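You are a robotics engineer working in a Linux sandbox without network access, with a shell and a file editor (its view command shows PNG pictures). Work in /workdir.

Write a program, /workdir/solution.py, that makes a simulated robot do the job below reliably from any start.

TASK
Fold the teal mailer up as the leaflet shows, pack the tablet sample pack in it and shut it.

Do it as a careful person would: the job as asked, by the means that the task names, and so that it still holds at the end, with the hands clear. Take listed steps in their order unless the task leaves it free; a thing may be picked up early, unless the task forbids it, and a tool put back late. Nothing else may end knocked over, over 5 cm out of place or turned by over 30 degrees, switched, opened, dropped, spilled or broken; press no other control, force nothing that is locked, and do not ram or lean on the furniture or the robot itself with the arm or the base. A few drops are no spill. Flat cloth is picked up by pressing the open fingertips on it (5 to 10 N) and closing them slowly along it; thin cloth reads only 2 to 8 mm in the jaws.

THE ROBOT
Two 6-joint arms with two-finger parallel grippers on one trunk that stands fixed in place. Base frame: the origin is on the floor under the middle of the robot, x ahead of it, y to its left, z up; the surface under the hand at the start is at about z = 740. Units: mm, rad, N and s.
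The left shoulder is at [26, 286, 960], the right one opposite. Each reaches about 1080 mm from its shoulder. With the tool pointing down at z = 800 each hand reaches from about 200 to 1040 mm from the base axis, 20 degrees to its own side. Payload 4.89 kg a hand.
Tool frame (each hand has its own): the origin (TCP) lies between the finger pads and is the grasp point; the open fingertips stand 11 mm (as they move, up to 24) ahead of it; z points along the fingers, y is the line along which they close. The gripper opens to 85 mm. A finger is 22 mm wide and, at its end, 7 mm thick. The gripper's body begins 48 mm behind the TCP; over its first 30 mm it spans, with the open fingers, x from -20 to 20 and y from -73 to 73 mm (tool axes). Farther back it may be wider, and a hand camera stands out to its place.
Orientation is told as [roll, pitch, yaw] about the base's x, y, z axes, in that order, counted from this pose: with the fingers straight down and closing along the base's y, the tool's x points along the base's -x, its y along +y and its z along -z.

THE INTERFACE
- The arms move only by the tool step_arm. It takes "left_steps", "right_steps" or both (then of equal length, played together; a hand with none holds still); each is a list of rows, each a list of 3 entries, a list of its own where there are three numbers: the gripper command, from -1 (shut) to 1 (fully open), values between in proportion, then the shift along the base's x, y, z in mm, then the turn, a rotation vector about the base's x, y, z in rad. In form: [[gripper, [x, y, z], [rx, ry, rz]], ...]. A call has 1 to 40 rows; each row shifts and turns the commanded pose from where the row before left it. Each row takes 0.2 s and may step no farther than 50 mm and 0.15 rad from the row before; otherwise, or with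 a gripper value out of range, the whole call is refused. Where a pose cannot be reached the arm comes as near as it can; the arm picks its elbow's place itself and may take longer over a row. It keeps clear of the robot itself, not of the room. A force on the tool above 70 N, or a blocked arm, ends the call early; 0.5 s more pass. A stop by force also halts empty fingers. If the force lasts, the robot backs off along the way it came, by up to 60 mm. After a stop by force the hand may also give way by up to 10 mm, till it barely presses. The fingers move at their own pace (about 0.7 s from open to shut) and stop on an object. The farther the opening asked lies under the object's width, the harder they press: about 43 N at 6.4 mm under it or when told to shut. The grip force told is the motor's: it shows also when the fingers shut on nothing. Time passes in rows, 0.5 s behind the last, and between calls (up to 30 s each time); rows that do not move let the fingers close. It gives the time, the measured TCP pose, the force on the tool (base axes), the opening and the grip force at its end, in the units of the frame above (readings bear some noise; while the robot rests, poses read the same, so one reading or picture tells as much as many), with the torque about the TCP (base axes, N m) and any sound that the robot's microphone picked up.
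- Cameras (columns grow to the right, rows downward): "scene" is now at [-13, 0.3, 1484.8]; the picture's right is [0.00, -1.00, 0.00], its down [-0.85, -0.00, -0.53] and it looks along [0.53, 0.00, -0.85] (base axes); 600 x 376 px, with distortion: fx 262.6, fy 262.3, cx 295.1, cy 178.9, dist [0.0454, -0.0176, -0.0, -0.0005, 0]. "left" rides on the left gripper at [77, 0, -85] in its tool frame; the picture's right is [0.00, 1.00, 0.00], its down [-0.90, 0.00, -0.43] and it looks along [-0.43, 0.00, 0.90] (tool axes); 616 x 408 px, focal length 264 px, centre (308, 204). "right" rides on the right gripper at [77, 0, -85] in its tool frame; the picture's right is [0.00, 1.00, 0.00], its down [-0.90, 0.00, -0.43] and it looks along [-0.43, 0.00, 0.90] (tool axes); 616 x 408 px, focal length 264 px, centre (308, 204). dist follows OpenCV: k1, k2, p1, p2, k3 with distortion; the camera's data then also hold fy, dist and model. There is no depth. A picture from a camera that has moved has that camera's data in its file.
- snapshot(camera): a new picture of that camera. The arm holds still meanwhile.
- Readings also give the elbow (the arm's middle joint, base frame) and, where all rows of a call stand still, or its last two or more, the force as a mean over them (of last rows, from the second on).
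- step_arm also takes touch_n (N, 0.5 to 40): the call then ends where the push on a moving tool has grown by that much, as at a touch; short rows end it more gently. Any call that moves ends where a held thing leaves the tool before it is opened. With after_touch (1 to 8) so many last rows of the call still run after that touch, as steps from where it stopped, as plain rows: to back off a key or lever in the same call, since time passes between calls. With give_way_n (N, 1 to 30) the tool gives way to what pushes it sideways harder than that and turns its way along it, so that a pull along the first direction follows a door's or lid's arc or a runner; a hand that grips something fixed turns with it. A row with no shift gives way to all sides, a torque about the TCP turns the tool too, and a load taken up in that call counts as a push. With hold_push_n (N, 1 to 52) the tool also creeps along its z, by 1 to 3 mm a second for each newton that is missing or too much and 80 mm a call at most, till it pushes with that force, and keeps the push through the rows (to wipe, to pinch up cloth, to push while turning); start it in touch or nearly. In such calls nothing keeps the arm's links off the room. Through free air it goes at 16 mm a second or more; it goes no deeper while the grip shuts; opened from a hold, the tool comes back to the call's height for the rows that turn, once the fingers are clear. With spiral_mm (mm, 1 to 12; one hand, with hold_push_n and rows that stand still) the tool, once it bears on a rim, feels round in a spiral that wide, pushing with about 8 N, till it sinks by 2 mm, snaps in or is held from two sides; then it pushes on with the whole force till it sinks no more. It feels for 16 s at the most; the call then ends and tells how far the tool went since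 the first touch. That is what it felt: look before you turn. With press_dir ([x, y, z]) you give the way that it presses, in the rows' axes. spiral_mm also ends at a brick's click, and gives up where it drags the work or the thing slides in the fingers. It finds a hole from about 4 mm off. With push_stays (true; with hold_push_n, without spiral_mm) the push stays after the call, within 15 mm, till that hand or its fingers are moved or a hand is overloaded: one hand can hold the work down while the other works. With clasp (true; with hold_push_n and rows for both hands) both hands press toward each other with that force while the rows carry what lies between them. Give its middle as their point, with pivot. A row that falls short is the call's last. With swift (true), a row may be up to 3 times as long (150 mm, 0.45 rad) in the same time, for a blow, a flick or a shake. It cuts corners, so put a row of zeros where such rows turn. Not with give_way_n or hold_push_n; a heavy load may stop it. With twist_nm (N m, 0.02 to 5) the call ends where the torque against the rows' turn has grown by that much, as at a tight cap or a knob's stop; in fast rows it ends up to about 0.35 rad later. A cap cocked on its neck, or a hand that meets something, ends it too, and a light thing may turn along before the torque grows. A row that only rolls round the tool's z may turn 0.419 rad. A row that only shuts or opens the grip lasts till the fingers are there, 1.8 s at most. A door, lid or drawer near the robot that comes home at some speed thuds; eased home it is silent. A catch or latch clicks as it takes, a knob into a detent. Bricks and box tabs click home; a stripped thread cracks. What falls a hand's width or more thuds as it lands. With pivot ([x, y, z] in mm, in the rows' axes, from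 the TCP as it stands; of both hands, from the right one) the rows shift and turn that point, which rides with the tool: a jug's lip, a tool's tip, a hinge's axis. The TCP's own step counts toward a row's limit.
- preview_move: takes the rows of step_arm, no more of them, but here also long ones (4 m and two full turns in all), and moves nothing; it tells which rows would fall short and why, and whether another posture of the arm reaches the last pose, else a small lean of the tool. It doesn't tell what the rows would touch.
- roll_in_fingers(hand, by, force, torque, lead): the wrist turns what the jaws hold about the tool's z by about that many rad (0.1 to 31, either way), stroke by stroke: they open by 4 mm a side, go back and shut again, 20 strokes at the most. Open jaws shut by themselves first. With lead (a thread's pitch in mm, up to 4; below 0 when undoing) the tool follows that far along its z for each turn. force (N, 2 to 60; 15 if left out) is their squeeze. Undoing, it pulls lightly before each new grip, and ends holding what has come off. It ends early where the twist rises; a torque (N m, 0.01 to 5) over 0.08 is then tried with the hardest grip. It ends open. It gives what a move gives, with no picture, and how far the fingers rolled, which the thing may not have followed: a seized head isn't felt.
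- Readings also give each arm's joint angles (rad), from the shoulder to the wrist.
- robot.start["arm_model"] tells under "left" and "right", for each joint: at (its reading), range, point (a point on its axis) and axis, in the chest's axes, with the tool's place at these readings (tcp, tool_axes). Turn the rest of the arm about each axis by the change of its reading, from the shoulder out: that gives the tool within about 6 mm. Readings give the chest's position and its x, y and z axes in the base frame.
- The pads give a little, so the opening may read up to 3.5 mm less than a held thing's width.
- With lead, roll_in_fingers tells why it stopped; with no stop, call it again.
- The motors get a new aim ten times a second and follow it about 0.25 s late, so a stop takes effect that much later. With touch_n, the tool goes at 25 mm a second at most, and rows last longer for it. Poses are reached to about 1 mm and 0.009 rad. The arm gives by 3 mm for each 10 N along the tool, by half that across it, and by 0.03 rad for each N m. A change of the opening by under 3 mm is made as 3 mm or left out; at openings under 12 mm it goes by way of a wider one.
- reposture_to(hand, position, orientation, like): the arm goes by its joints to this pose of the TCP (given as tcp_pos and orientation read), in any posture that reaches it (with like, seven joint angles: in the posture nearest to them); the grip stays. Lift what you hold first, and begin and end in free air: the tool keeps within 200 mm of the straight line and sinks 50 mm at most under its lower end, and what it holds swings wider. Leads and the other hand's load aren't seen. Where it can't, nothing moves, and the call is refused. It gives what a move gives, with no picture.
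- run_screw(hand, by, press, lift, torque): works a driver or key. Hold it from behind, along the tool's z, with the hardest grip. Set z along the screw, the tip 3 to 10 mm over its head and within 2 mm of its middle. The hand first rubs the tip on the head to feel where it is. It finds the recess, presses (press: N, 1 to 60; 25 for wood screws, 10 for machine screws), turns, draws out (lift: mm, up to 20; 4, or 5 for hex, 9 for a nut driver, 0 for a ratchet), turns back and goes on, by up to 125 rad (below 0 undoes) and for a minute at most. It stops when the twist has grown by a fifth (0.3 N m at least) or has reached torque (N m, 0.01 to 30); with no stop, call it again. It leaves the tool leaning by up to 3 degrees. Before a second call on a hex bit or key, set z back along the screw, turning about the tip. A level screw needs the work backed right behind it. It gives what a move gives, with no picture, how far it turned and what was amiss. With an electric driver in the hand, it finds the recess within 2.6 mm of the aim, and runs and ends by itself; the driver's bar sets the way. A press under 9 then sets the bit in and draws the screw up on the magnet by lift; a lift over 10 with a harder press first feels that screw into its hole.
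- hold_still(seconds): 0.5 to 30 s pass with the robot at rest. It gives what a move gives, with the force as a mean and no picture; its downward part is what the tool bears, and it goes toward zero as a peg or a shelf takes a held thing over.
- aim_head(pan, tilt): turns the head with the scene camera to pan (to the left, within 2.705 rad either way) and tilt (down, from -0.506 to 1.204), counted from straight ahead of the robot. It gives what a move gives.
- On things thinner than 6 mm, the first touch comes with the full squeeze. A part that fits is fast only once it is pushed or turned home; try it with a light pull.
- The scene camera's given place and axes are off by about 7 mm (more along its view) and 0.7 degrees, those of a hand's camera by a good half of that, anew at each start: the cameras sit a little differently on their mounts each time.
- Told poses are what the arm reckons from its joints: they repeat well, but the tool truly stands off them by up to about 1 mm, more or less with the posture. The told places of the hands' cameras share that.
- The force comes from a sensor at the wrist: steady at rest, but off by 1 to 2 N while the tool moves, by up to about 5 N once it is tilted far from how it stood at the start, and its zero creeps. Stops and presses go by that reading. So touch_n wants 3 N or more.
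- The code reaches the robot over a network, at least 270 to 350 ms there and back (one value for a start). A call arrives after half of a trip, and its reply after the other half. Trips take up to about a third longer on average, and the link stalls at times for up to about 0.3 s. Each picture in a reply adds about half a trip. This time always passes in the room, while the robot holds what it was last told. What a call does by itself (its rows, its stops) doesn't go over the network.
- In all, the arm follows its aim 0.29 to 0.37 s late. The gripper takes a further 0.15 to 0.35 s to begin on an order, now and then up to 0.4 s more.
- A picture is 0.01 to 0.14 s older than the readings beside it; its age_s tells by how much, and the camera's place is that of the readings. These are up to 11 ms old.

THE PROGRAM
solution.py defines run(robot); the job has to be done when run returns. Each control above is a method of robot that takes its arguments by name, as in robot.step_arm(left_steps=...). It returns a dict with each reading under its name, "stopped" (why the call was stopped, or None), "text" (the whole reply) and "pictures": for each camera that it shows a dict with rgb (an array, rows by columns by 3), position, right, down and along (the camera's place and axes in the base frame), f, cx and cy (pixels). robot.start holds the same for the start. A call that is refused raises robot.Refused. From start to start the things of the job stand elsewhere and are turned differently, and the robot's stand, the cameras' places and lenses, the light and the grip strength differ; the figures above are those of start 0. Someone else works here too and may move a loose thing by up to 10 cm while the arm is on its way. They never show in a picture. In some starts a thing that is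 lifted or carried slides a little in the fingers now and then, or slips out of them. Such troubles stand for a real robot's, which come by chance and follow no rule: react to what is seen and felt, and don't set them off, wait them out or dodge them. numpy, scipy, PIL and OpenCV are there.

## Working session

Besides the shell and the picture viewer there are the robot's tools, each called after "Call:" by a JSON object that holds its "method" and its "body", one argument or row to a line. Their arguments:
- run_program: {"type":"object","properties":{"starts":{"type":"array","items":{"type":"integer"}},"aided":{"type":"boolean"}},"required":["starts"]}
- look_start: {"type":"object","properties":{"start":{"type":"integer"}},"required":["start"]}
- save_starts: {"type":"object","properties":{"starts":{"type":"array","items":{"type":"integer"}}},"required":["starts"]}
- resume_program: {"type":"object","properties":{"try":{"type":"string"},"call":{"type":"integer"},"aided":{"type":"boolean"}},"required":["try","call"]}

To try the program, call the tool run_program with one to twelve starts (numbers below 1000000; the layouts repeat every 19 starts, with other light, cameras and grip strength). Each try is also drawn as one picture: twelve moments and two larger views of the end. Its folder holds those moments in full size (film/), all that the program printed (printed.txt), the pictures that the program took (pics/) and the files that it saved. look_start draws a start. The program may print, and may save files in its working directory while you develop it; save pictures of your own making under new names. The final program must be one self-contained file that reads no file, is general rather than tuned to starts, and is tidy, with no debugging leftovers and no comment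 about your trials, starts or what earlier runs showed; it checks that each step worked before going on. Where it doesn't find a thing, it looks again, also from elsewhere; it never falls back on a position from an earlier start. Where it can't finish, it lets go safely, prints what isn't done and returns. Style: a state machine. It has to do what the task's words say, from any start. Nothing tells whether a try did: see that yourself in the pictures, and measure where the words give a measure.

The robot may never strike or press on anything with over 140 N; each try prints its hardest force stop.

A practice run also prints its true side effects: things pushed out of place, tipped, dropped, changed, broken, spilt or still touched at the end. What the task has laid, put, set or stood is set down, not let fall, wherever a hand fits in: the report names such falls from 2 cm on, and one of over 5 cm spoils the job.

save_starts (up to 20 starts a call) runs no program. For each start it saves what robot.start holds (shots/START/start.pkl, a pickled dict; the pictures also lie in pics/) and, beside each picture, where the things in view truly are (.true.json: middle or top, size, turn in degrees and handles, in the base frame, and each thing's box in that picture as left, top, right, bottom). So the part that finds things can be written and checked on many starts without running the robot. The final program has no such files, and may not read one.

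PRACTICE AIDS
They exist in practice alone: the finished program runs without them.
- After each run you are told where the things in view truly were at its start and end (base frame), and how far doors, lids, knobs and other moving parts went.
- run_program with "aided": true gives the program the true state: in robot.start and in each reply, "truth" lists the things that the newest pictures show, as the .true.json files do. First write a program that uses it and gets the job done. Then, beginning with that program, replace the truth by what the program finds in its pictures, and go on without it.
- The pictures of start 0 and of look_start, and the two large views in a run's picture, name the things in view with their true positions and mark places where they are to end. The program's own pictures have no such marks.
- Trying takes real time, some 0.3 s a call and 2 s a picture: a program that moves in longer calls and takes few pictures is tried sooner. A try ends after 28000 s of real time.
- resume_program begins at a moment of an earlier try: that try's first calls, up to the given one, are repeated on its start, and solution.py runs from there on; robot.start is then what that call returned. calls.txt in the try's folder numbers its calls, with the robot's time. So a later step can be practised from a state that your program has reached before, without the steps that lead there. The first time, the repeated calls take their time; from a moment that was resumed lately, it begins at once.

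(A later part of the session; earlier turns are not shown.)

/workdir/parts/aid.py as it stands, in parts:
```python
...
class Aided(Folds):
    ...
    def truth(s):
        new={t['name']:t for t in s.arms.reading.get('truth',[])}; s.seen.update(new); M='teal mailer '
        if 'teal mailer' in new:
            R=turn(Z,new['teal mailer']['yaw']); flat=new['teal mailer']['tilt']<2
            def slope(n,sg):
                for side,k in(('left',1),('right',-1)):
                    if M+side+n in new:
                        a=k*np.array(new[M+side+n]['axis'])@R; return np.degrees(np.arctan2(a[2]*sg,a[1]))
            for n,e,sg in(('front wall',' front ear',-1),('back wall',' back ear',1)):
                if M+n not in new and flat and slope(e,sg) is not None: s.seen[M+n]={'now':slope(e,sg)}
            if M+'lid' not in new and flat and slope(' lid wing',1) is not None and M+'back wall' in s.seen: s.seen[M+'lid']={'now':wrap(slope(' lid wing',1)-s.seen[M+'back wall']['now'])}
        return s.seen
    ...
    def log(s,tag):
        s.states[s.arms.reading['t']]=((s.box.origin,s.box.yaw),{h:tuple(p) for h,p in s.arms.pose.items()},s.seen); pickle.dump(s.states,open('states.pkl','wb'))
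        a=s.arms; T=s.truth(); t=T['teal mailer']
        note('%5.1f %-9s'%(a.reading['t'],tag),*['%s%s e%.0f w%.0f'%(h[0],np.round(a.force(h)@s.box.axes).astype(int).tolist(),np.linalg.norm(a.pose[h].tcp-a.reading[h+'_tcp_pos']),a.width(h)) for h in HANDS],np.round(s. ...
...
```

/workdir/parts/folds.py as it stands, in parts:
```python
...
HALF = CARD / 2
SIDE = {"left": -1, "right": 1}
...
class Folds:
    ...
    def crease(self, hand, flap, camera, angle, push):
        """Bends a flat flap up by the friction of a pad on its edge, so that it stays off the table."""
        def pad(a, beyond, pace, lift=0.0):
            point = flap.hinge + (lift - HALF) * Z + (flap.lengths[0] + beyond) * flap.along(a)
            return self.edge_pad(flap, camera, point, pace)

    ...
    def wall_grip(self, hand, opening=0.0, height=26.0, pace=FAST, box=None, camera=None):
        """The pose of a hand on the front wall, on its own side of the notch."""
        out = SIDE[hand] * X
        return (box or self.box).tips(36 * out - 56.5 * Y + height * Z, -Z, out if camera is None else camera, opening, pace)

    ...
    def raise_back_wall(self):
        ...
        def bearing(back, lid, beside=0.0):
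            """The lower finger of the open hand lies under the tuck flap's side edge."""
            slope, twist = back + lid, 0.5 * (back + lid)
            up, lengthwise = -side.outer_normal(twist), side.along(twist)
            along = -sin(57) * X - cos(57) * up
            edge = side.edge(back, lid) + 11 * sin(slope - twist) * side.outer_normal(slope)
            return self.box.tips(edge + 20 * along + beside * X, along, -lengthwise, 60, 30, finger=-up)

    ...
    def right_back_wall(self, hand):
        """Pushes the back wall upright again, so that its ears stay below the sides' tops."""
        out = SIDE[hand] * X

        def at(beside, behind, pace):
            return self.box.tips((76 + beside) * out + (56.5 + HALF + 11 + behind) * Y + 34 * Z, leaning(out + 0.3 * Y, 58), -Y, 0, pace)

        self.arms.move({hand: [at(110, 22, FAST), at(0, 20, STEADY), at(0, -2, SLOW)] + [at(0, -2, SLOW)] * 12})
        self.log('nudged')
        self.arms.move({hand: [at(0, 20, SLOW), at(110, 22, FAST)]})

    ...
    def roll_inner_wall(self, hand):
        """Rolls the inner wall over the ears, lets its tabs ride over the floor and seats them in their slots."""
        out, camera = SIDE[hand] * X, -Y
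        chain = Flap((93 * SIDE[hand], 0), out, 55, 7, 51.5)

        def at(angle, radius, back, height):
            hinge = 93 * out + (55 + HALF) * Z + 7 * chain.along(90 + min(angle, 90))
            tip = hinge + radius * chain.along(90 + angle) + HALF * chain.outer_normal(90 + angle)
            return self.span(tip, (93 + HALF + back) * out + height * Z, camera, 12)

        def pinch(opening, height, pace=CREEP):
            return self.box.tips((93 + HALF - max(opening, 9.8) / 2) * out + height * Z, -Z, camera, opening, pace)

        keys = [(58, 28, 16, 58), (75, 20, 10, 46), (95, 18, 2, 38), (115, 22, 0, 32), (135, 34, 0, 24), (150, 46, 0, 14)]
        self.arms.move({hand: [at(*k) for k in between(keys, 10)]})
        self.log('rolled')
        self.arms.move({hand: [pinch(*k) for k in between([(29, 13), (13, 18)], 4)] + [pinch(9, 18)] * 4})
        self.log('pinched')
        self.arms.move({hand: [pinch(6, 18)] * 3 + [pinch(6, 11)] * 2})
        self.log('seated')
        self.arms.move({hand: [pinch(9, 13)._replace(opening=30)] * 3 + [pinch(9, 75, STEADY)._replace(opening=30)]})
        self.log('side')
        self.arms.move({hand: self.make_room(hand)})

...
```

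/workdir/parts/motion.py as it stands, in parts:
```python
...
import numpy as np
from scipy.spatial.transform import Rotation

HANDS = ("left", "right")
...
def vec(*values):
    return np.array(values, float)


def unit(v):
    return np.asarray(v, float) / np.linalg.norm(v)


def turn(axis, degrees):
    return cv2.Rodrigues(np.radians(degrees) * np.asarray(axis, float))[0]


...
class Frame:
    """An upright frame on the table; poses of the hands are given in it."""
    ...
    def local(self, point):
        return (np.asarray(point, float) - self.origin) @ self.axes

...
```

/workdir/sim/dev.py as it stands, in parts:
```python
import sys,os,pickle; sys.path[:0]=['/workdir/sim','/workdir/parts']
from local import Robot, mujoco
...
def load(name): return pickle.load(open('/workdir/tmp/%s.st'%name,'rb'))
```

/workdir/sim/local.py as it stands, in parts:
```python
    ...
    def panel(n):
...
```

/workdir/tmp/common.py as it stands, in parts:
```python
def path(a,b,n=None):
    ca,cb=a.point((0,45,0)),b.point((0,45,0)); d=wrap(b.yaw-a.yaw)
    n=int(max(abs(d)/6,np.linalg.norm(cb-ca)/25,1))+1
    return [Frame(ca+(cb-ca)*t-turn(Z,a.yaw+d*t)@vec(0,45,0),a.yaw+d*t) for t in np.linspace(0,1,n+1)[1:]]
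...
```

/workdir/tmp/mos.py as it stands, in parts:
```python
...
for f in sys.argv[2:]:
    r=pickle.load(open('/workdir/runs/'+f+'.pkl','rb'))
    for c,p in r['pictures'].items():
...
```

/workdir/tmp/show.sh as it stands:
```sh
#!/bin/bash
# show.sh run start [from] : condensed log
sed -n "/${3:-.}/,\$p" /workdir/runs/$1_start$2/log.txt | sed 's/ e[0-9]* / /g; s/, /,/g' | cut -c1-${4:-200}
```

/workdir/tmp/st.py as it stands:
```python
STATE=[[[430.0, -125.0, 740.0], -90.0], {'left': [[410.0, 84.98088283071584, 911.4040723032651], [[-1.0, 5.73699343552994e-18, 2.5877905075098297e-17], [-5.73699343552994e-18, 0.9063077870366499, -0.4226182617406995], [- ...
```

```bash
cd /workdir && tmp/show.sh 026 0 && head -40 runs/026_start0/texts.txt | cut -c1-250
```

```text
   #1 244.3 {"left joints allow a turn about the tool's z of": [2.094,-4.014]}
244.3 above     l[0,0,0] w0 r[1,0,1] w0 [0,-1,2] 0 1 B=89 F=90 Lbe=90 Lfe=90 Liw=101 Low=90 Lwt=78 Rbe=90 Rfe=90 Riw=97 Row=90 Rwt=82
   #2 246.5 {"left joints allow a turn about the tool's z of": [2.094,-4.014],'heard': 'click,click'}
246.5 press 1   l[0,-1,4] w0 r[1,0,2] w0 [-1,0,1] -1 0 B=89 F=90 Lbe=90 Lfe=90 Liw=99 Low=90 Lwt=80 Rbe=90 Rfe=90 Riw=97 Row=90 Rwt=82 click,click
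[-93.   -1.1  83.3]
   #3 248.3 {"left joints allow a turn about the tool's z of": [2.094,-4.014]}
248.3 press 5   l[0,-3,13] w0 r[1,0,2] w0 [-1,0,1] -1 0 B=89 F=90 Lbe=90 Lfe=90 Liw=99 Low=90 Lwt=80 Rbe=90 Rfe=90 Riw=97 Row=90 Rwt=82
[-92.6  -1.   83.1]
   #4 250.0 {"left joints allow a turn about the tool's z of": [2.094,-4.014]}
250.0 press 10  l[-1,-5,24] w0 r[1,0,1] w0 [-1,0,1] -1 0 B=89 F=90 Lbe=90 Lfe=90 Liw=98 Low=90 Lwt=81 Rbe=90 Rfe=90 Riw=97 Row=90 Rwt=82
[-92.3  -1.   82.8]
   #5 251.8 {"left joints allow a turn about the tool's z of": [2.094,-4.014]}
251.8 press 15  l[-2,-8,36] w0 r[1,0,2] w0 [-1,1,1] -1 0 B=89 F=90 Lbe=90 Lfe=90 Liw=95 Low=90 Lwt=84 Rbe=90 Rfe=90 Riw=97 Row=90 Rwt=82
[-92.2  -0.9  82.6]
   #6 253.6 {"left joints allow a turn about the tool's z of": [2.094,-4.014]}
253.6 press 20  l[-4,-10,48] w0 r[1,0,2] w0 [-1,1,1] -1 0 B=89 F=90 Lbe=90 Lfe=90 Liw=95 Low=90 Lwt=84 Rbe=90 Rfe=90 Riw=97 Row=90 Rwt=82
[-92.1  -0.8  82.4]
258.4 held      l[-3,-8,48] w0 r[1,0,1] w0 [-1,1,1] -1 0 B=89 F=90 Lbe=90 Lfe=90 Liw=95 Low=90 Lwt=84 Rbe=90 Rfe=90 Riw=97 Row=90 Rwt=82
   #8 261.8 {"left joints allow a turn about the tool's z of": [2.094,-4.014]}
261.8 off       l[0,0,-1] w0 r[1,0,2] w0 [-1,1,1] -1 0 B=89 F=90 Lbe=90 Lfe=90 Liw=95 Low=90 Lwt=84 Rbe=90 Rfe=90 Riw=97 Row=90 Rwt=82
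   #9 265.4 {"left joints allow a turn about the tool's z of": [3.316,-2.618]}
265.4 away      l[0,0,-1] w0 r[1,0,2] w0 [-1,1,1] -1 0 B=89 F=90 Lbe=90 Lfe=90 Liw=95 Low=90 Lwt=84 Rbe=90 Rfe=90 Riw=99 Row=90 Rwt=80
   #11 271.3 {"right joints allow a turn about the tool's z of": [2.793,-3.142],'heard': 'click,click'}
271.3 gripped   l[0,0,-1] w0 r[0,0,1] w10 [-1,-1,2] 0 0 B=89 F=90 Lbe=90 Lfe=90 Liw=95 Low=90 Lwt=84 Rbe=90 Rfe=90 Riw=100 Row=90 Rwt=81 click,click
   #12 273.1 {"right joints allow a turn about the tool's z of": [2.793,-3.142]}
273.1 down 5    l[0,-1,-1] w0 r[2,-3,12] w10 [-1,-1,1] 0 0 B=89 F=90 Lbe=90 Lfe=90 Liw=95 Low=90 Lwt=84 Rbe=90 Rfe=90 Riw=100 Row=90 Rwt=81
[89.4 -0.6 63.7]
   #13 274.8 {"right joints allow a turn about the tool's z of": [2.793,-3.142]}
274.8 down 10   l[0,0,-1] w0 r[2,-6,26] w10 [-1,-1,2] 0 0 B=89 F=90 Lbe=90 Lfe=90 Liw=95 Low=90 Lwt=84 Rbe=90 Rfe=90 Riw=100 Row=90 Rwt=81
[89.2 -0.6 63.7]
   #14 276.7 {"right joints allow a turn about the tool's z of": [2.793,-3.142]}
276.7 down 15   l[0,-1,-1] w0 r[3,-8,40] w10 [-1,-1,2] 0 0 B=89 F=90 Lbe=90 Lfe=90 Liw=95 Low=90 Lwt=84 Rbe=90 Rfe=90 Riw=100 Row=90 Rwt=81
[89.1 -0.5 63.8]
   #15 278.5 {"right joints allow a turn about the tool's z of": [2.793,-3.142]}
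278.5 down 20   l[0,0,-1] w0 r[4,-8,52] w10 [-1,0,2] 0 0 B=89 F=90 Lbe=90 Lfe=90 Liw=95 Low=90 Lwt=84 Rbe=90 Rfe=90 Riw=97 Row=90 Rwt=84
[88.9 -0.4 63.4]
   #16 282.3 {"right joints allow a turn about the tool's z of": [2.793,-3.142]}
282.3 off       l[0,0,-1] w0 r[1,0,0] w30 [-1,-1,1] 0 0 B=89 F=90 Lbe=90 Lfe=90 Liw=95 Low=90 Lwt=84 Rbe=90 Rfe=90 Riw=94 Row=90 Rwt=85
   #17 284.2 {"right joints allow a turn about the tool's z of": [3.491,-2.443]}
284.2 away      l[0,0,-1] w0 r[1,0,1] w0 [-1,-1,1] 0 0 B=89 F=90 Lbe=90 Lfe=90 Liw=95 Low=90 Lwt=84 Rbe=90 Rfe=90 Riw=94 Row=90 Rwt=85
#1 step_arm t: 244.3
left_tcp_pos: [429.0, -32.1, 832.6]
left_orientation: [0.004, -0.174, -1.573]
left_contact_force: [-0.1, -0.1, 0.2]
left_ft_torque: [0.02, -0.01, 0.02]
left_gripper_width: 0.0
left_grip_force: 34.1
left_joint angles: [0.593, 0.412, 0.0, 1.986, 2.498, 1.428, -0.972]
left_elbow: [197.0, 319.0, 1350.0]
right_tcp_pos: [409.5, -334.5, 911.5]
right_orientation: [0.435, 0.0, -0.003]
right_contact_force: [0.0, -1.1, 1.3]
right_ft_torque: [0.09, 0.04, 0.0]
right_gripper_width: 0.0
right_grip_force: 30.7
right_joint angles: [-0.442, -0.23, 0.0, 2.409, 1.983, 1.18, -0.476]
right_elbow: [-25.1, -372.1, 1373.9]
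left joints allow a turn about the tool's z of: [2.094, -4.014]
chest position: [0.0, -0.2, 960.0]
chest axes: [[1.0, 0.0, 0.0], [0.0, 1.0, 0.0], [0.0, 0.0, 1.0]]
head pan, tilt: [0.005, 1.014]
#2 step_arm t: 246.5
left_tcp_pos: [428.9, -32.0, 823.3]
left_orientation: [0.004, -0.176, -1.571]
left_contact_force: [-0.7, -0.3, 4.2]
left_mean force: [-0.72, -0.21, 4.04]
left_ft_torque: [0.1, 0.01, 0.03]
left_gripper_width: 0.0
left_grip_force: 32.8
left_joint angles: [0.593, 0.429, 0.0, 1.993, 2.524, 1.428, -0.97]
left_elbow: [203.0, 315.1, 1345.9]
right_tcp_pos: [409.5, -334.4, 911.6]
right_orientation: [0.435, 0.0, -0.003]
right_contact_force: [0.0, -1.3, 1.6]
right_mean force: [-0.15, -1.06, 1.53]
right_ft_torque: [0.1, 0.04, 0.0]
right_gripper_width: 0.0
right_grip_force: 30.8
right_joint angles: [-0.44, -0.23, 0.0, 2.409, 1.983, 1.178, -0.476]
right_elbow: [-25.1, -372.1, 1373.9]
```

```bash
cd /workdir && python - <<'E'
import pickle,cv2,numpy as np
def L(f): return list(pickle.load(open('runs/'+f+'.pkl','rb'))['pictures'].values())[0]['rgb'][:,:,::-1]
Z=lambda im,x,y,w=200,h=140: cv2.resize(im[y:y+h,x:x+w],(900,630),interpolation=cv2.INTER_NEAREST)
cv2.imwrite('tmp/a.png',np.vstack([np.hstack([Z(L('024_start0/ears_left'),210,110),Z(L('025_start0/wings_left'),90,110)]),np.hstack([Z(L('015_start12/r1'),210,150),Z(L('026_start0/seat_right'),330,110)])]))
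E
```

```text
(no output)
```

View /workdir/tmp/a.png

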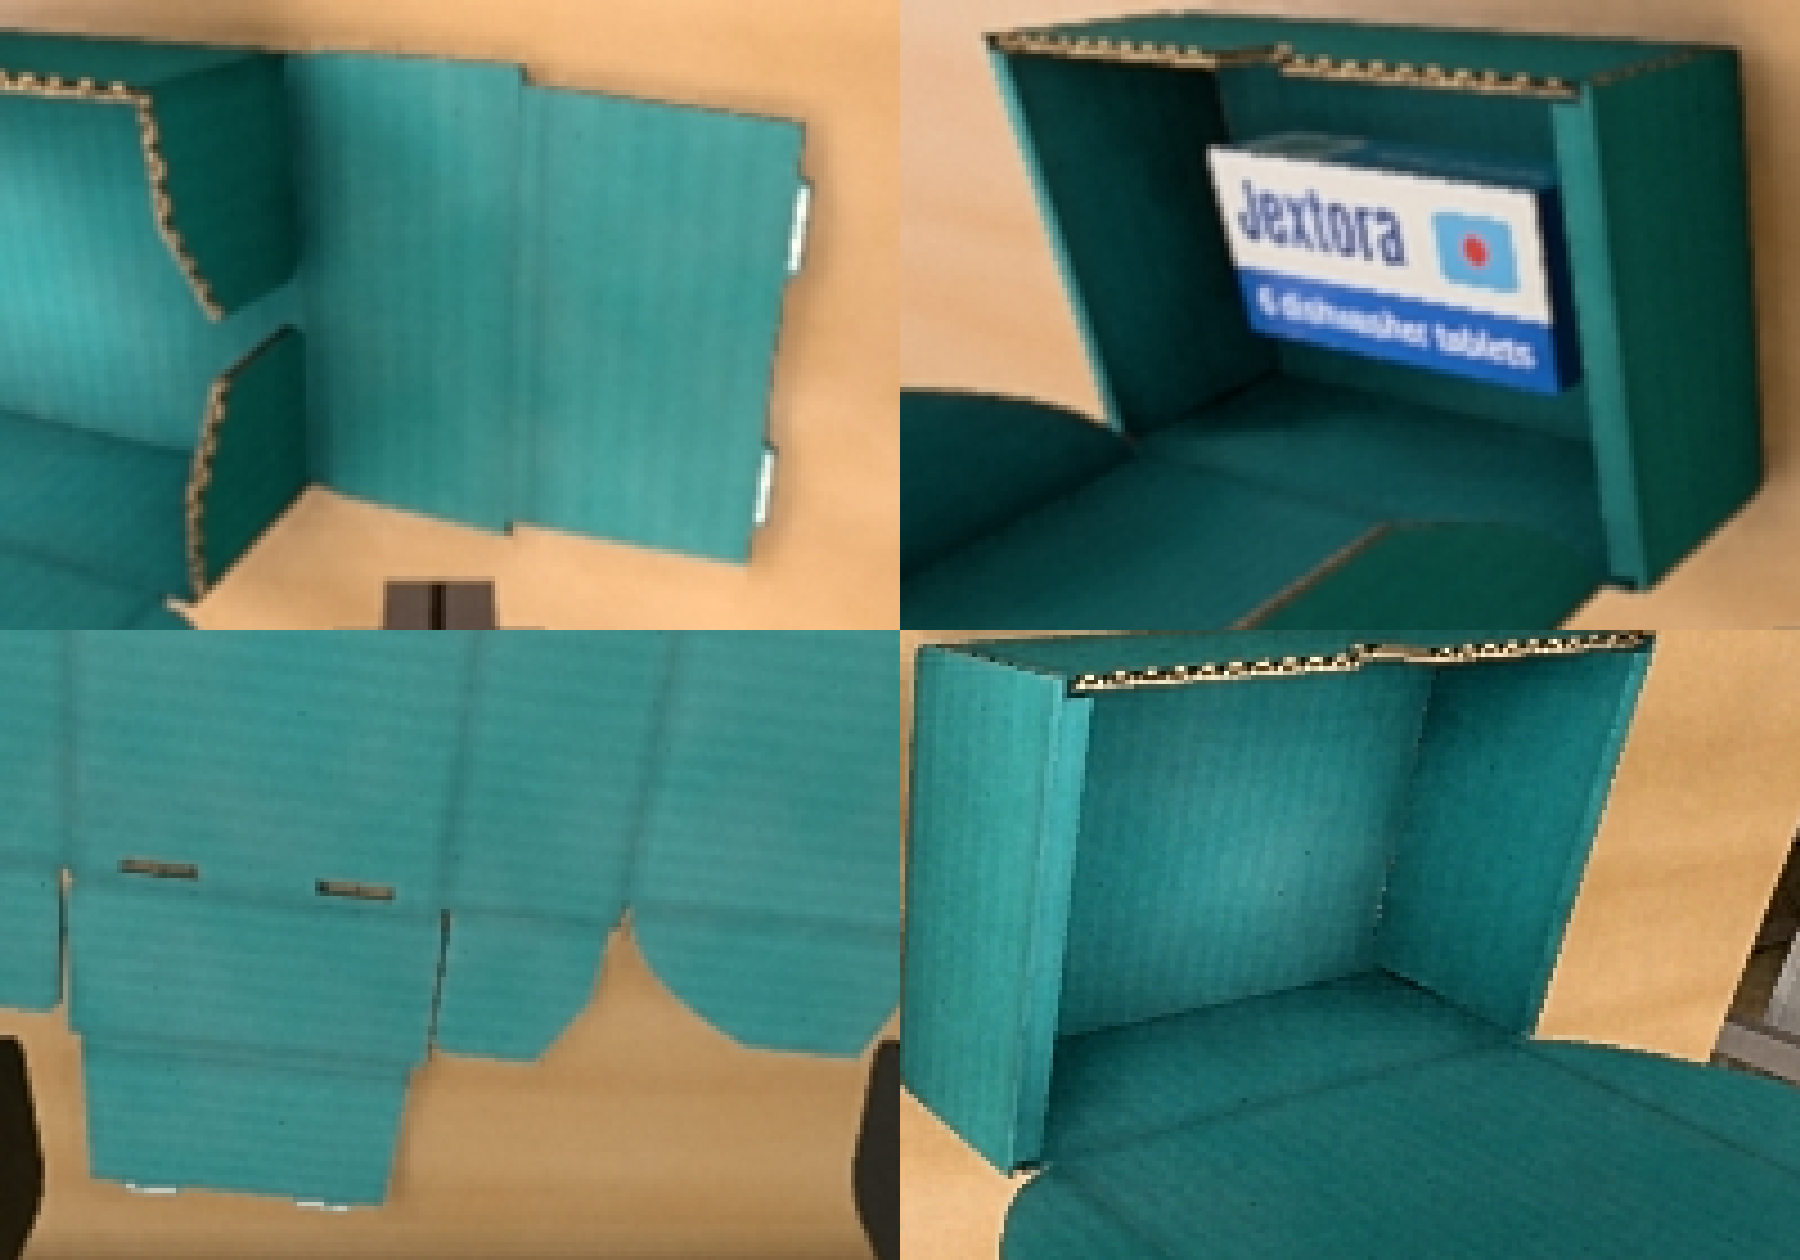

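```bash
cd /workdir && cat > parts/vision.py <<'E'
from folds import *


def mailer_panels():
    """name: (parent, point on the crease, direction away from it, outline), in the flat blank."""
    def both_sides(*half):
        return list(half) + [(-u, v) for u, v in half[::-1]]

    panels = {"base": (None, (0, 0), (0, 0), both_sides((93, -56.5), (93, 56.5))),
              "front": ("base", (0, -56.5), (0, -1), both_sides((90, -111.5), (90, -56.5))),
              "back": ("base", (0, 56.5), (0, 1), both_sides((90, 56.5), (90, 111.5))),
              "lid": ("back", (0, 111.5), (0, 1), both_sides((82, 111.5), (82, 221))),
              "tuck": ("lid", (0, 221), (0, 1), both_sides((77, 221), (77, 248), (71, 262), (57, 268)))}
    ear = [(90, 59), (141, 59), (141, 94), (116, 108), (90, 109)]
    for hand, side in SIDE.items():
        for name, parent, outline in (
                ("front ear", "front", [(u, -v) for u, v in ear]), ("back ear", "back", ear),
                ("wing", "lid", [(82, 113), (102, 124), (118, 141), (126, 161), (126, 199), (82, 215)]),
                ("outer", "base", [(93, -57), (148, -57), (148, 57), (93, 57)]),
                ("top", hand + " outer", [(148, -53), (155, -53), (155, 53), (148, 53)]),
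                ("inner", hand + " top", [(155, -52), (206.5, -50.5), (206.5, 50.5), (155, 52)])):
            panels[hand + " " + name] = (parent, (side * outline[0][0], 0), (side, 0), [(side * u, v) for u, v in outline])
    return panels


class Model:
    """The mailer's shape. A state is x, y, z, yaw and then the bend of each crease."""

    def __init__(self):
        panels = mailer_panels()
        self.names = list(panels)
        self.creases = [(self.names.index(parent), vec(*point, 0), np.cross(vec(*away, 0), Z))
                        for parent, point, away, _ in list(panels.values())[1:]]
        self.outlines, self.borders, samples = [], [], []
        for index, (*_, outline) in enumerate(panels.values()):
            corners = np.array([(*corner, 0) for corner in outline], float)
            corners = corners[::1 if np.cross(corners[1] - corners[0], corners[2] - corners[1])[2] > 0 else -1]
            edges = np.roll(corners, -1, 0) - corners
            normals = np.array([unit(np.cross(edge, Z)) for edge in edges])
            self.outlines.append(corners)
            self.borders.append((normals, (normals * corners).sum(1)))
            for corner, edge, normal in zip(corners, edges, normals):
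                count = int(np.linalg.norm(edge) // 6)
                samples += [(index, corner + edge * (k + 0.5) / count, normal) for k in range(count)]
        self.panel, self.points, self.normals = map(np.array, zip(*samples))
        self.cut = ~np.any([self.within(i, self.points + 0.3 * self.normals) for i in range(len(panels))], 0)

    def slot(self, name):
        """Where a crease stands in a state."""
        return 3 + self.names.index(name)

    def within(self, index, points):
        normals, offsets = self.borders[index]
        return (points @ normals.T < offsets).all(-1)

    def place(self, state):
        """The turn and shift that take each panel from the flat blank to its place."""
        turns, shifts = [turn(Z, state[3])], [state[:3] + HALF * Z]
        for (parent, point, axis), bend in zip(self.creases, state[4:]):
            turns.append(turns[parent] @ turn(axis, bend))
            shifts.append(shifts[parent] + (turns[parent] - turns[-1]) @ point)
        return np.array(turns), np.array(shifts)

    def edge_points(self, state):
        turns, shifts = self.place(state)
        return np.einsum("nij,nj->ni", turns[self.panel], self.points) + shifts[self.panel]

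    def faces(self, state):
        return [corners @ t.T + s for corners, t, s in zip(self.outlines, *self.place(state))]

    def first_hit(self, state, eye, points):
        """How far, as a share of the way from the eye to each point, the sight line first meets another panel."""
        nearest = np.full(len(points), np.inf)
        for index, (t, s) in enumerate(zip(*self.place(state))):
            start, way = (eye - s) @ t, (points - eye) @ t
            share = -start[2] / np.where(np.abs(way[:, 2]) < 1e-6, 1e-6, way[:, 2])
            hit = self.within(index, start + share[:, None] * way) & (share > 0) & (self.panel != index)
            nearest[hit] = np.minimum(nearest, share)[hit]
        return nearest


def is_teal(rgb):
    r, g, b = np.moveaxis(rgb, -1, 0)
    return (g - r > 0.3 * g + 6) & (np.abs(b - g) < 0.45 * (g - r) + 4)


def is_wood(rgb):
    r, g, b = np.moveaxis(rgb, -1, 0)
    return (r - b > 0.16 * r + 6) & (r > g) & (g > b)


class View:
    """One picture. mount is the correction of its camera: a shift and a turn (degrees) in its own axes."""

    def __init__(self, camera, picture, mount):
        self.camera, self.mount, self.rgb = camera, mount, np.asarray(picture["rgb"], np.float32)
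        self.told = vec(*picture["position"]), np.array([picture[k] for k in ("right", "down", "along")], float).T
        self.focal, self.centre = vec(picture["f"], picture.get("fy", picture["f"])), vec(picture["cx"], picture["cy"])
        self.distortion = picture.get("dist", [0.0] * 5)
        u, _, vt = np.linalg.svd(self.told[1])
        self.told = self.told[0], u @ vt

    @property
    def eye(self):
        return self.told[0] + self.told[1] @ self.mount[:3]

    def project(self, points):
        seen = (points - self.eye) @ self.told[1] @ turn(self.mount[3:], 1)
        x, y = np.moveaxis(seen[..., :2] / np.maximum(seen[..., 2:], 20), -1, 0).clip(-2, 2)
        (k1, k2, p1, p2, k3), r = self.distortion, x * x + y * y
        gain = 1 + np.polyval([k3, k2, k1, 0], np.minimum(r, 2))
        return self.centre + self.focal * np.stack([x * gain + 2 * p1 * x * y + p2 * (r + 2 * x * x),
                                                    y * gain + 2 * p2 * x * y + p1 * (r + 2 * y * y)], -1)

    def colours(self, pixels):
        return cv2.remap(self.rgb, pixels.astype(np.float32), None, cv2.INTER_LINEAR)


Edges = namedtuple("Edges", "index normal target found missing")


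def match_edges(model, state, view, reach):
    """Looks, up to reach mm from each edge that the view should show, for where the teal ends."""
    turns = model.place(state)[0][model.panel]
    points, outward, face = model.edge_points(state), np.einsum("nij,nj->ni", turns, model.normals), turns[:, :, 2]
    sight = points - view.eye
    sight /= np.linalg.norm(sight, axis=1)[:, None]
    across = np.cross(np.cross(face, outward), sight)
    across *= np.sign((across * outward).sum(1))[:, None] / np.linalg.norm(across, axis=1)[:, None]
    pixels = view.project(points)
    normal = (view.project(points + np.cross(face, outward)) - pixels) @ [[0, 1], [-1, 0]]
    normal /= np.linalg.norm(normal, axis=1)[:, None] + 1e-9
    scale = ((view.project(points + across) - pixels) * normal).sum(1)
    normal, scale = normal * np.sign(scale)[:, None], np.abs(scale)
    facing = (face * sight).sum(1)
    offset = np.where(model.cut, -HALF * np.sign(facing) * (face * across).sum(1), HALF)
    backed = np.isfinite(model.first_hit(state, view.eye, points + 4 * across))
    shown = (model.first_hit(state, view.eye, points) > 0.995) & (np.abs(facing) > 0.15)
    shown &= ((pixels > 4) & (pixels < vec(*view.rgb.shape[1::-1]) - 5)).all(1)
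    shown &= ~backed | (-2 * offset * scale > 1.3)
    index = np.flatnonzero(shown)
    if not len(index):
        return Edges(index, normal[index], pixels[index], np.zeros(0, bool), np.zeros(0, bool))

    window = np.maximum(reach * scale[index], 2.0)[:, None]
    along = np.arange(-np.ceil(window.max()) - 4, np.ceil(window.max()) + 4.1, 0.5)
    start = pixels[index] + normal[index] * (offset * scale)[index, None]
    colours = view.colours(start[:, None] + along[:, None] * normal[index, None])
    tint = colours[..., 1] - colours[..., 0]
    drop = np.roll(tint, 2, 1) - np.roll(tint, -2, 1)
    beyond = np.roll(colours, -8, 1)
    peak = (drop >= np.roll(drop, 1, 1)) & (drop > np.roll(drop, -1, 1)) & (drop > 12) & (np.abs(along) <= window)
    peak &= is_teal(np.roll(colours, 5, 1)) & ~is_teal(np.roll(colours, -3, 1))
    peak &= np.where(backed[index, None], is_teal(np.roll(colours, -14, 1)) | is_teal(beyond), beyond[..., 0] > 50)
    best = np.argmax(peak * np.minimum(drop, 60) / (1 + (along / window) ** 2), 1)
    rows = np.arange(len(index))
    low, mid, high = (drop[rows, (best + k) % len(along)] for k in (-1, 0, 1))
    shift = along[best] + 0.25 * (high - low) / np.maximum(2 * mid - low - high, 1e-3)
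    found = peak[rows, best]
    middle = colours[:, len(along) // 2]
    return Edges(index, normal[index], pixels[index] + normal[index] * shift[:, None], found,
                 ~found & (is_teal(middle) | is_wood(middle)))


def fit(model, views, state, spread, mounts, mount_weight, reaches=(16, 12, 8, 5, 3, 2, 2)):
    """The state and camera mounts that lay the model's edges on the pictures' edges, and how firm they are."""
    def residuals(values):
        mounts.flat = values[len(state):]
        points = model.edge_points(values[:len(state)])
        return np.concatenate([((view.project(points[e.index]) - e.target) * e.normal).sum(1)[e.found]
                               for view, e in zip(views, edges)])

    first = np.append(state, mounts)
    values, prior = first.copy(), block_diag(np.diag(spread ** -2.0), mount_weight)
    for reach in reaches:
        edges = [match_edges(model, values[:len(state)], view, reach) for view in views]
        for _ in range(3):
            error = residuals(values)
            slopes = np.column_stack([(residuals(values + 0.01 * e) - error) / 0.01 for e in np.eye(len(values))])
            weight = 1 / (1 + (error / (0.25 * reach)) ** 2) / (0.5 * reach) ** 2
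            firmness = slopes.T @ (slopes * weight[:, None]) + prior
            values -= np.linalg.solve(firmness, slopes.T @ (weight * error) + prior @ (values - first))
        residuals(values)
    return values[:len(state)], np.linalg.inv(firmness)
E
sed -i 's/^from scipy.spatial.transform import Rotation/from scipy.linalg import block_diag\nfrom scipy.spatial.transform import Rotation/' parts/motion.py
cat > sim/vdev.py <<'E'
import sys,pickle,time; sys.path[:0]=['/workdir/parts']
from vision import *
np.set_printoptions(precision=1,suppress=True,linewidth=200)
M=Model(); CAMS=('left','right','scene')
TN={'front':'front wall','back':'back wall','tuck':'tuck flap','lid':'lid'}
for h in HANDS:
    for a,b in(('front ear',)*2,('back ear',)*2,('wing','lid wing'),('outer','outer wall'),('top','wall top'),('inner','inner wall')): TN[h+' '+a]=h+' '+b
def rd(f): return pickle.load(open('/workdir/runs/'+f+'.pkl','rb'))
def true_state(*rs):
    T={t['name']:t for r in rs for t in r['truth']}; m=T['teal mailer']
    return vec(*m['centre'][:2],740,m['yaw'],*[T.get('teal mailer '+TN[n],{}).get('now',np.nan) for n in M.names[1:]])
def views(rs,mounts): return [View(c,p,mounts[CAMS.index(c)]) for r in rs for c,p in r['pictures'].items()]
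W0=np.diag(vec(4,4,4,.4,.4,.4,4,4,4,.4,.4,.4,7,7,10,.7,.7,.7)**-2)
def draw(st,v,k=2,reach=2):
    im=cv2.resize(v.rgb[:,:,::-1].astype('u1'),None,fx=k,fy=k,interpolation=cv2.INTER_CUBIC); e=match_edges(M,st,v,reach); P=v.project(M.edge_points(st)[e.index])
    for p,t,f,m in zip(P,e.target,e.found,e.missing):
        cv2.circle(im,tuple(((p+.5)*k).astype(int).tolist()),2,(0,255,255) if f else (0,0,255) if m else (255,0,255),-1)
    return im
def mosaic(ims,n=2,name='/workdir/tmp/a.png'):
    H=max(i.shape[0] for i in ims); W=max(i.shape[1] for i in ims); ims=[np.pad(i,((0,H-i.shape[0]),(0,W-i.shape[1]),(0,0))) for i in ims]; ims+=[ims[0]*0]*(-len(ims)%n)
    cv2.imwrite(name,np.vstack([np.hstack(ims[i:i+n]) for i in range(0,len(ims),n)]))
E
cat > sim/v1.py <<'E'
from vdev import *
R={}
for s in(1,7,9,12):
    rs=[rd('015_start%d/%s'%(s,n)) for n in('r0','r1','r2','sc')]; mounts=np.zeros((3,6)); V=views(rs,mounts); tr=np.nan_to_num(true_state(*rs))
    t=time.time(); st,cov=fit(M,V,tr+np.r_[4,-3,0,1,np.zeros(16)],np.r_[20,20,3,5,np.full(16,.01)],mounts,W0,(20,16,12,8,5,3,2,2))
    print(s,round(time.time()-t,1),(st-tr)[:4],np.sqrt(np.diag(cov))[:4],mounts[1:].round(2).tolist())
    for v in V:
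        e=match_edges(M,st,v,3); P=M.edge_points(st)[e.index]; r=((e.target-v.project(P))*e.normal).sum(1)
        print('  ',v.camera,len(e.index),e.found.sum(),e.missing.sum(),np.median(r[e.found]).round(2),np.median(abs(r[e.found])).round(2))
        if v.camera!='scene':
            sc=((v.project(P+M.normals[e.index]@turn(Z,st[3]).T)-v.project(P))*e.normal).sum(1)
            for i,x in zip(e.index[e.found],(r/sc)[e.found]): R.setdefault(i,[]).append(x)
    if s==12: mosaic([draw(st,v) for v in V])
for i in sorted(R):
    if M.points[i,0]>=0 and len(R[i])>2: print(M.names[M.panel[i]][-7:],M.points[i,:2].round().astype(int),'%.1f'%np.median(R[i]),end='; ')
E
cd sim && python v1.py
```

```text
1 1.2 [-0.9 -0.4 -0.7  0.3] [0.3 0.1 2.3 0.3] [[-1.82, 1.53, 1.33, -0.09, 0.36, 0.23], [-5.42, -9.8, -1.5, 0.26, -0.43, -0.52]]
   right 210 203 7 0.27 0.48
   right 202 197 5 -0.05 0.34
   right 192 173 19 0.0 0.43
   scene 243 239 4 0.02 0.26
7 1.2 [1.7 1.  0.4 0.1] [0.1 0.3 2.3 0.3] [[3.47, -0.35, -1.04, -0.42, 0.1, -0.09], [1.56, 1.52, 8.37, 0.2, 0.53, 0.07]]
   right 200 196 4 -0.03 0.35
   right 205 205 0 0.06 0.5
   right 209 196 12 0.02 0.39
   scene 242 233 5 -0.02 0.16
9 1.3 [-0.8  0.6 -1.2 -0.5] [0.1 0.3 2.3 0.3] [[-0.38, 1.73, -2.74, -0.06, -0.55, -0.15], [6.31, 2.44, 5.07, 0.15, -0.18, 0.33]]
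   right 212 207 4 -0.0 0.37
   right 209 207 2 0.06 0.55
   right 202 197 5 0.03 0.35
   scene 242 237 3 -0.01 0.17
12 1.2 [ 0.3  0.9 -1.7  0.1] [0.3 0.1 2.3 0.3] [[0.0, 3.18, 0.04, -0.08, 0.06, -0.2], [1.82, -5.11, -5.12, 0.06, 0.23, 0.85]]
   right 195 191 4 0.13 0.39
   right 201 196 5 -0.02 0.46
   right 216 216 0 0.11 0.44
   scene 246 242 3 -0.01 0.18
front [  90 -108] -0.5; front [  15 -112] -0.4; front [  21 -112] -0.6; front [  27 -112] -0.5; front [  33 -112] -0.6; front [  39 -112] -0.6; front [  45 -112] -0.3; front [  51 -112] -0.5; front [  57 -112] -0.4; front [  63 -112] -0.5; front [  69 -112] -0.5; front [  75 -112] -0.4; front [  81 -112] -0.6; front [  87 -112] -0.8; back [ 87 112] -0.9; lid [ 82 115] -1.0; lid [ 82 218] 0.1; lid [ 79 221] -0.8; tuck [ 77 224] -0.4; tuck [ 77 231] -0.3; tuck [ 77 238] -0.3; tuck [ 77 245] -0.5; tuck [ 76 252] 0.1; tuck [ 72 258] 0.2; tuck [ 68 264] 0.1; tuck [ 60 266] 0.3; tuck [ 54 268] -0.0; tuck [ 48 268] 0.1; tuck [ 42 268] 0.2; tuck [ 36 268] 0.2; tuck [ 30 268] 0.2; tuck [ 24 268] 0.2; tuck [ 18 268] 0.2; tuck [ 12 268] 0.2; tuck [  6 268] 0.3; tuck [  0 268] 0.2; ont ear [  93 -109] -0.1; ont ear [ 100 -109] -0.2; ont ear [ 106 -108] -0.6; ont ear [ 113 -108] -0.7; ont ear [ 119 -106] -0.3; ont ear [ 125 -103] -0.2; ont ear [132 -99] -0.5; ont ear [138 -96] -0.3; ont ear [141 -90] 0.7; ont ear [141 -84] 0.7; ont ear [141 -76] 0.6; ont ear [141 -70] 0.6; ont ear [141 -62] -0.7; ack ear [141  62] -0.7; ack ear [141  70] 0.3; ack ear [141  76] 0.4; ack ear [141  84] 0.3; ack ear [141  90] 0.4; ack ear [138  96] -0.6; ack ear [132  99] -0.6; ack ear [125 103] -0.7; ack ear [119 106] -0.6; ack ear [113 108] -1.0; ack ear [106 108] -1.0; ack ear [100 109] -0.7; ack ear [ 93 109] -0.3; ht wing [ 92 118] 1.7; ht wing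 [ 99 122] 1.2; ht wing [105 127] 0.6; ht wing [110 132] 0.3; ht wing [115 138] -0.7; ht wing [119 144] -0.9; ht wing [122 151] 0.1; ht wing [125 158] 0.9; ht wing [126 164] 1.1; ht wing [126 170] 1.1; ht wing [126 177] 1.1; ht wing [126 183] 1.2; ht wing [126 190] 1.1; ht wing [126 196] 1.0; ht wing [123 200] -1.2; ht wing [117 202] -1.2; ht wing [110 205] -1.5; ht wing [104 207] -1.2; ht wing [ 98 209] -1.4; ht wing [ 91 212] -1.4; ht wing [ 85 214] -1.6; t outer [145 -57] 0.2; t outer [148 -54] 0.1; t outer [148  54] 0.1; t outer [145  57] 0.4; ght top [152 -53] 0.1; ght top [152  53] 0.0; t inner [158 -52] 0.9; t inner [165 -52] 0.9; t inner [171 -52] 0.8; t inner [178 -51] 0.6; t inner [184 -51] 0.6; t inner [190 -51] 0.3; t inner [197 -51] 0.2; t inner [203 -51] -0.0; t inner [206 -47] 0.5; t inner [206 -41] 0.9; t inner [206 -35] 1.9; t inner [206 -28] 2.0; t inner [206 -22] 1.8; t inner [206 -16] 0.5; t inner [206  -9] 0.6; t inner [206  -3] 0.3; t inner [206   3] 0.5; t inner [206   9] 0.5; t inner [206  16] 0.4; t inner [206  22] 1.9; t inner [206  28] 1.8; t inner [206  35] 1.9; t inner [206  41] 0.6; t inner [206  47] 0.4; t inner [203  51] -0.1; t inner [197  51] -0.2; t inner [190  51] 0.1; t inner [184  51] 0.3; t inner [178  51] 0.6; t inner [171  52] 0.6; t inner [165  52] 0.8; t inner [158  52] 0.8; 
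```

```bash
cd /workdir && python - <<'E'
import re
s=open('parts/vision.py').read()
s=s.replace("both_sides((90, -111.5), (90, -56.5))","both_sides((90, -111), (90, -56.5))")
s=s.replace("ear = [(90, 59), (141, 59), (141, 94), (116, 108), (90, 109)]","ear = [(90, 59), (141.5, 59), (141.5, 93.2), (116, 107.2), (90, 108.9)]")
s=s.replace("[(82, 113), (102, 124), (118, 141), (126, 161), (126, 199), (82, 215)]","[(82, 113), (98, 120), (113, 135), (127, 160), (127, 197.4), (82, 213.3)]")
s=s.replace("[(155, -52), (206.5, -50.5), (206.5, 50.5), (155, 52)]","[(155, -53), (207, -50.4), (207, 50.4), (155, 53)]")
open('parts/vision.py','w').write(s)
E
cat > sim/m1.py <<'E'
from vdev import *
import json
x,y=np.meshgrid(np.arange(1100,100,-5.),np.arange(550,-750,-5.),indexing='ij'); G=np.stack([x,y,x*0+740],-1)
ims=[]
for s in list(range(19))+[19,38,57,76,95]:
    p=pickle.load(open(f'/workdir/shots/{s}/start.pkl','rb'))['pictures']['scene']; v=View('scene',p,np.zeros(6)); c=v.colours(v.project(G))
    m=[t for t in json.load(open(f'/workdir/shots/{s}/pics/000_scene.true.json'))['things'] if t['name']=='teal mailer'][0]
    b=Frame([*m['centre'][:2],740],m['yaw']); near=np.linalg.norm(b.local(G)-[0,45,0],axis=-1)<220
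    L=np.log(cv2.GaussianBlur(c,(0,0),1)+5); F=np.stack([L[...,0]-L[...,1],L[...,1]-L[...,2],L[...,1]],-1)
    ref=np.median(F[near&is_wood(c)],0); D=F-ref; print(s,ref.round(2).tolist(),end=' ')
    ims.append((128+D*[600,400,200]).clip(0,255).astype('u1'))
mosaic(ims,6)
E
cd sim && python m1.py
```

```text
0 [0.18000000715255737, 0.30000001192092896, 5.230000019073486] 1 [0.23999999463558197, 0.4399999976158142, 5.170000076293945] 2 [0.23000000417232513, 0.38999998569488525, 5.260000228881836] 3 [0.23000000417232513, 0.36000001430511475, 5.190000057220459] 4 [0.25999999046325684, 0.3799999952316284, 5.119999885559082] 5 [0.25999999046325684, 0.3400000035762787, 5.150000095367432] 6 [0.23999999463558197, 0.3799999952316284, 5.25] 7 [0.23999999463558197, 0.41999998688697815, 5.199999809265137] 8 [0.25999999046325684, 0.4000000059604645, 5.230000019073486] 9 [0.20999999344348907, 0.33000001311302185, 5.329999923706055] 10 [0.25999999046325684, 0.3799999952316284, 5.110000133514404] 11 [0.27000001072883606, 0.4300000071525574, 5.159999847412109] 12 [0.2199999988079071, 0.3499999940395355, 5.059999942779541] 13 [0.23999999463558197, 0.3700000047683716, 5.199999809265137] 14 [0.23999999463558197, 0.4099999964237213, 5.099999904632568] 15 [0.25999999046325684, 0.4300000071525574, 5.170000076293945] 16 [0.2800000011920929, 0.38999998569488525, 5.21999979019165] 17 [0.25999999046325684, 0.4000000059604645, 5.179999828338623] 18 [0.23000000417232513, 0.3400000035762787, 5.150000095367432] 19 [0.25, 0.4300000071525574, 5.199999809265137] 38 [0.20000000298023224, 0.3700000047683716, 5.230000019073486] 57 [0.20999999344348907, 0.3799999952316284, 5.21999979019165] 76 [0.25, 0.3700000047683716, 5.199999809265137] 95 [0.20000000298023224, 0.3700000047683716, 5.25] 
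```

View /workdir/tmp/a.png

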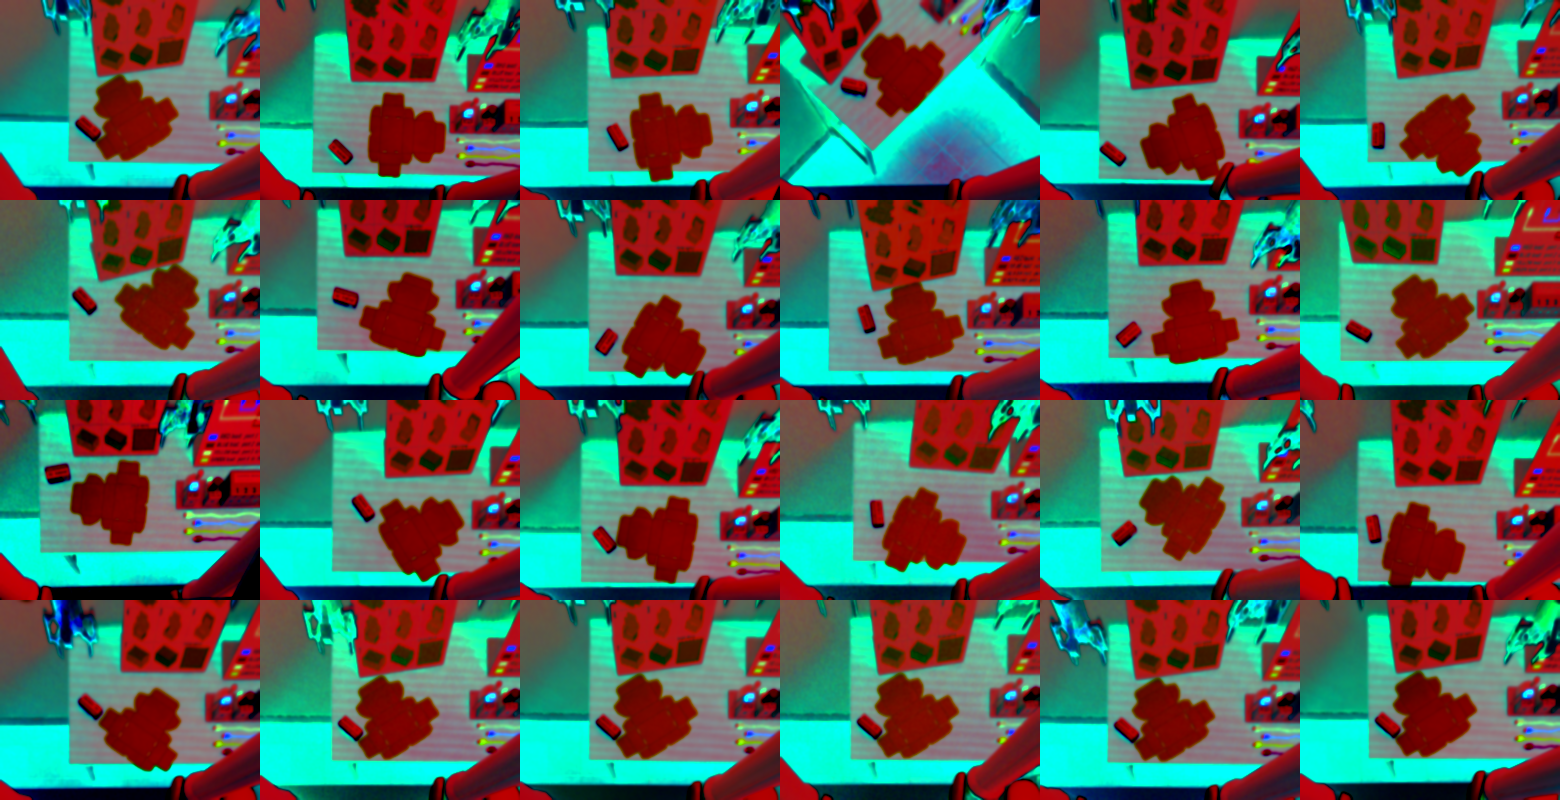

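```bash
cd /workdir && python - <<'E'
import json,pickle
for s in range(19):
    T={}
    for c in ['scene','left','right']:
        for t in json.load(open(f'shots/{s}/pics/000_{c}.true.json'))['things']: T[t['name']]=t
    print(s,[(n[:14],[int(x) for x in t['centre']],t.get('size'),t.get('yaw')) for n,t in T.items() if 'mailer' not in n and 'pack' not in n and 'red' not in n and 'green' not in n and 'blue' not in n],pickle.load(open(f'shots/{s}/start.pkl','rb'))['head pan, tilt'],[[int(x) for x in pickle.load(open(f'shots/{s}/start.pkl','rb'))[h+'_tcp_pos']] for h in('left','right')])
E
```

```text
0 [('yellow plug', [470, -544, 747], [19.0, 14.0, 47.0], 0.0)] [0.005, 1.014] [[644, 130, 976], [558, -397, 988]]
1 [('yellow plug', [420, -444, 747], [19.0, 14.0, 47.0], 0.0)] [-0.084, 1.068] [[653, 235, 1044], [519, -311, 1031]]
2 [('yellow plug', [420, -544, 747], [19.0, 14.0, 47.0], 0.0)] [0.028, 1.066] [[549, 112, 1051], [597, -336, 980]]
3 [] [0.054, 0.853] [[571, 204, 1055], [537, -332, 1065]]
4 [('yellow plug', [370, -494, 747], [19.0, 14.0, 47.0], 0.0)] [-0.058, 1.077] [[558, 52, 1062], [481, -452, 1007]]
5 [('yellow plug', [470, -544, 747], [19.0, 14.0, 47.0], 0.0)] [0.021, 1.018] [[614, 99, 1016], [602, -411, 1042]]
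6 [('yellow plug', [470, -544, 747], [19.0, 14.0, 47.0], 0.0)] [-0.047, 0.942] [[642, 75, 1007], [553, -399, 975]]
7 [('yellow plug', [520, -494, 747], [19.0, 14.0, 47.0], 0.0)] [-0.162, 0.988] [[592, 167, 1077], [686, -407, 977]]
8 [('yellow plug', [420, -544, 747], [19.0, 14.0, 47.0], 0.0)] [-0.227, 1.061] [[586, 117, 1024], [550, -412, 982]]
9 [('yellow plug', [420, -444, 747], [19.0, 14.0, 47.0], 0.0)] [-0.272, 1.037] [[578, 148, 1067], [530, -359, 1036]]
10 [('yellow plug', [470, -544, 747], [19.0, 14.0, 47.0], 0.0)] [-0.18, 1.044] [[555, 77, 1068], [509, -395, 975]]
11 [('yellow plug', [470, -394, 747], [19.0, 14.0, 47.0], 0.0)] [0.169, 1.019] [[647, 298, 1063], [643, -282, 1023]]
12 [('yellow plug', [520, -394, 747], [19.0, 14.0, 47.0], 0.0)] [0.028, 0.888] [[663, 289, 1013], [610, -235, 979]]
13 [('yellow plug', [420, -544, 747], [19.0, 14.0, 47.0], 0.0)] [-0.258, 1.021] [[620, 84, 1010], [553, -386, 1071]]
14 [('yellow plug', [370, -494, 747], [19.0, 14.0, 47.0], 0.0)] [-0.138, 1.028] [[553, 88, 1055], [481, -374, 1039]]
15 [('yellow plug', [470, -544, 747], [19.0, 14.0, 47.0], 0.0)] [0.052, 1.025] [[595, 144, 1035], [577, -347, 1017]]
16 [('yellow plug', [420, -494, 747], [19.0, 14.0, 47.0], 0.0)] [-0.145, 0.99] [[558, 41, 1036], [480, -407, 1004]]
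17 [('yellow plug', [370, -494, 747], [19.0, 14.0, 47.0], 0.0)] [0.295, 1.093] [[602, 354, 1012], [652, -282, 1013]]
18 [('yellow plug', [470, -544, 747], [19.0, 14.0, 47.0], 0.0)] [0.04, 1.016] [[549, 107, 1014], [610, -398, 1079]]
```

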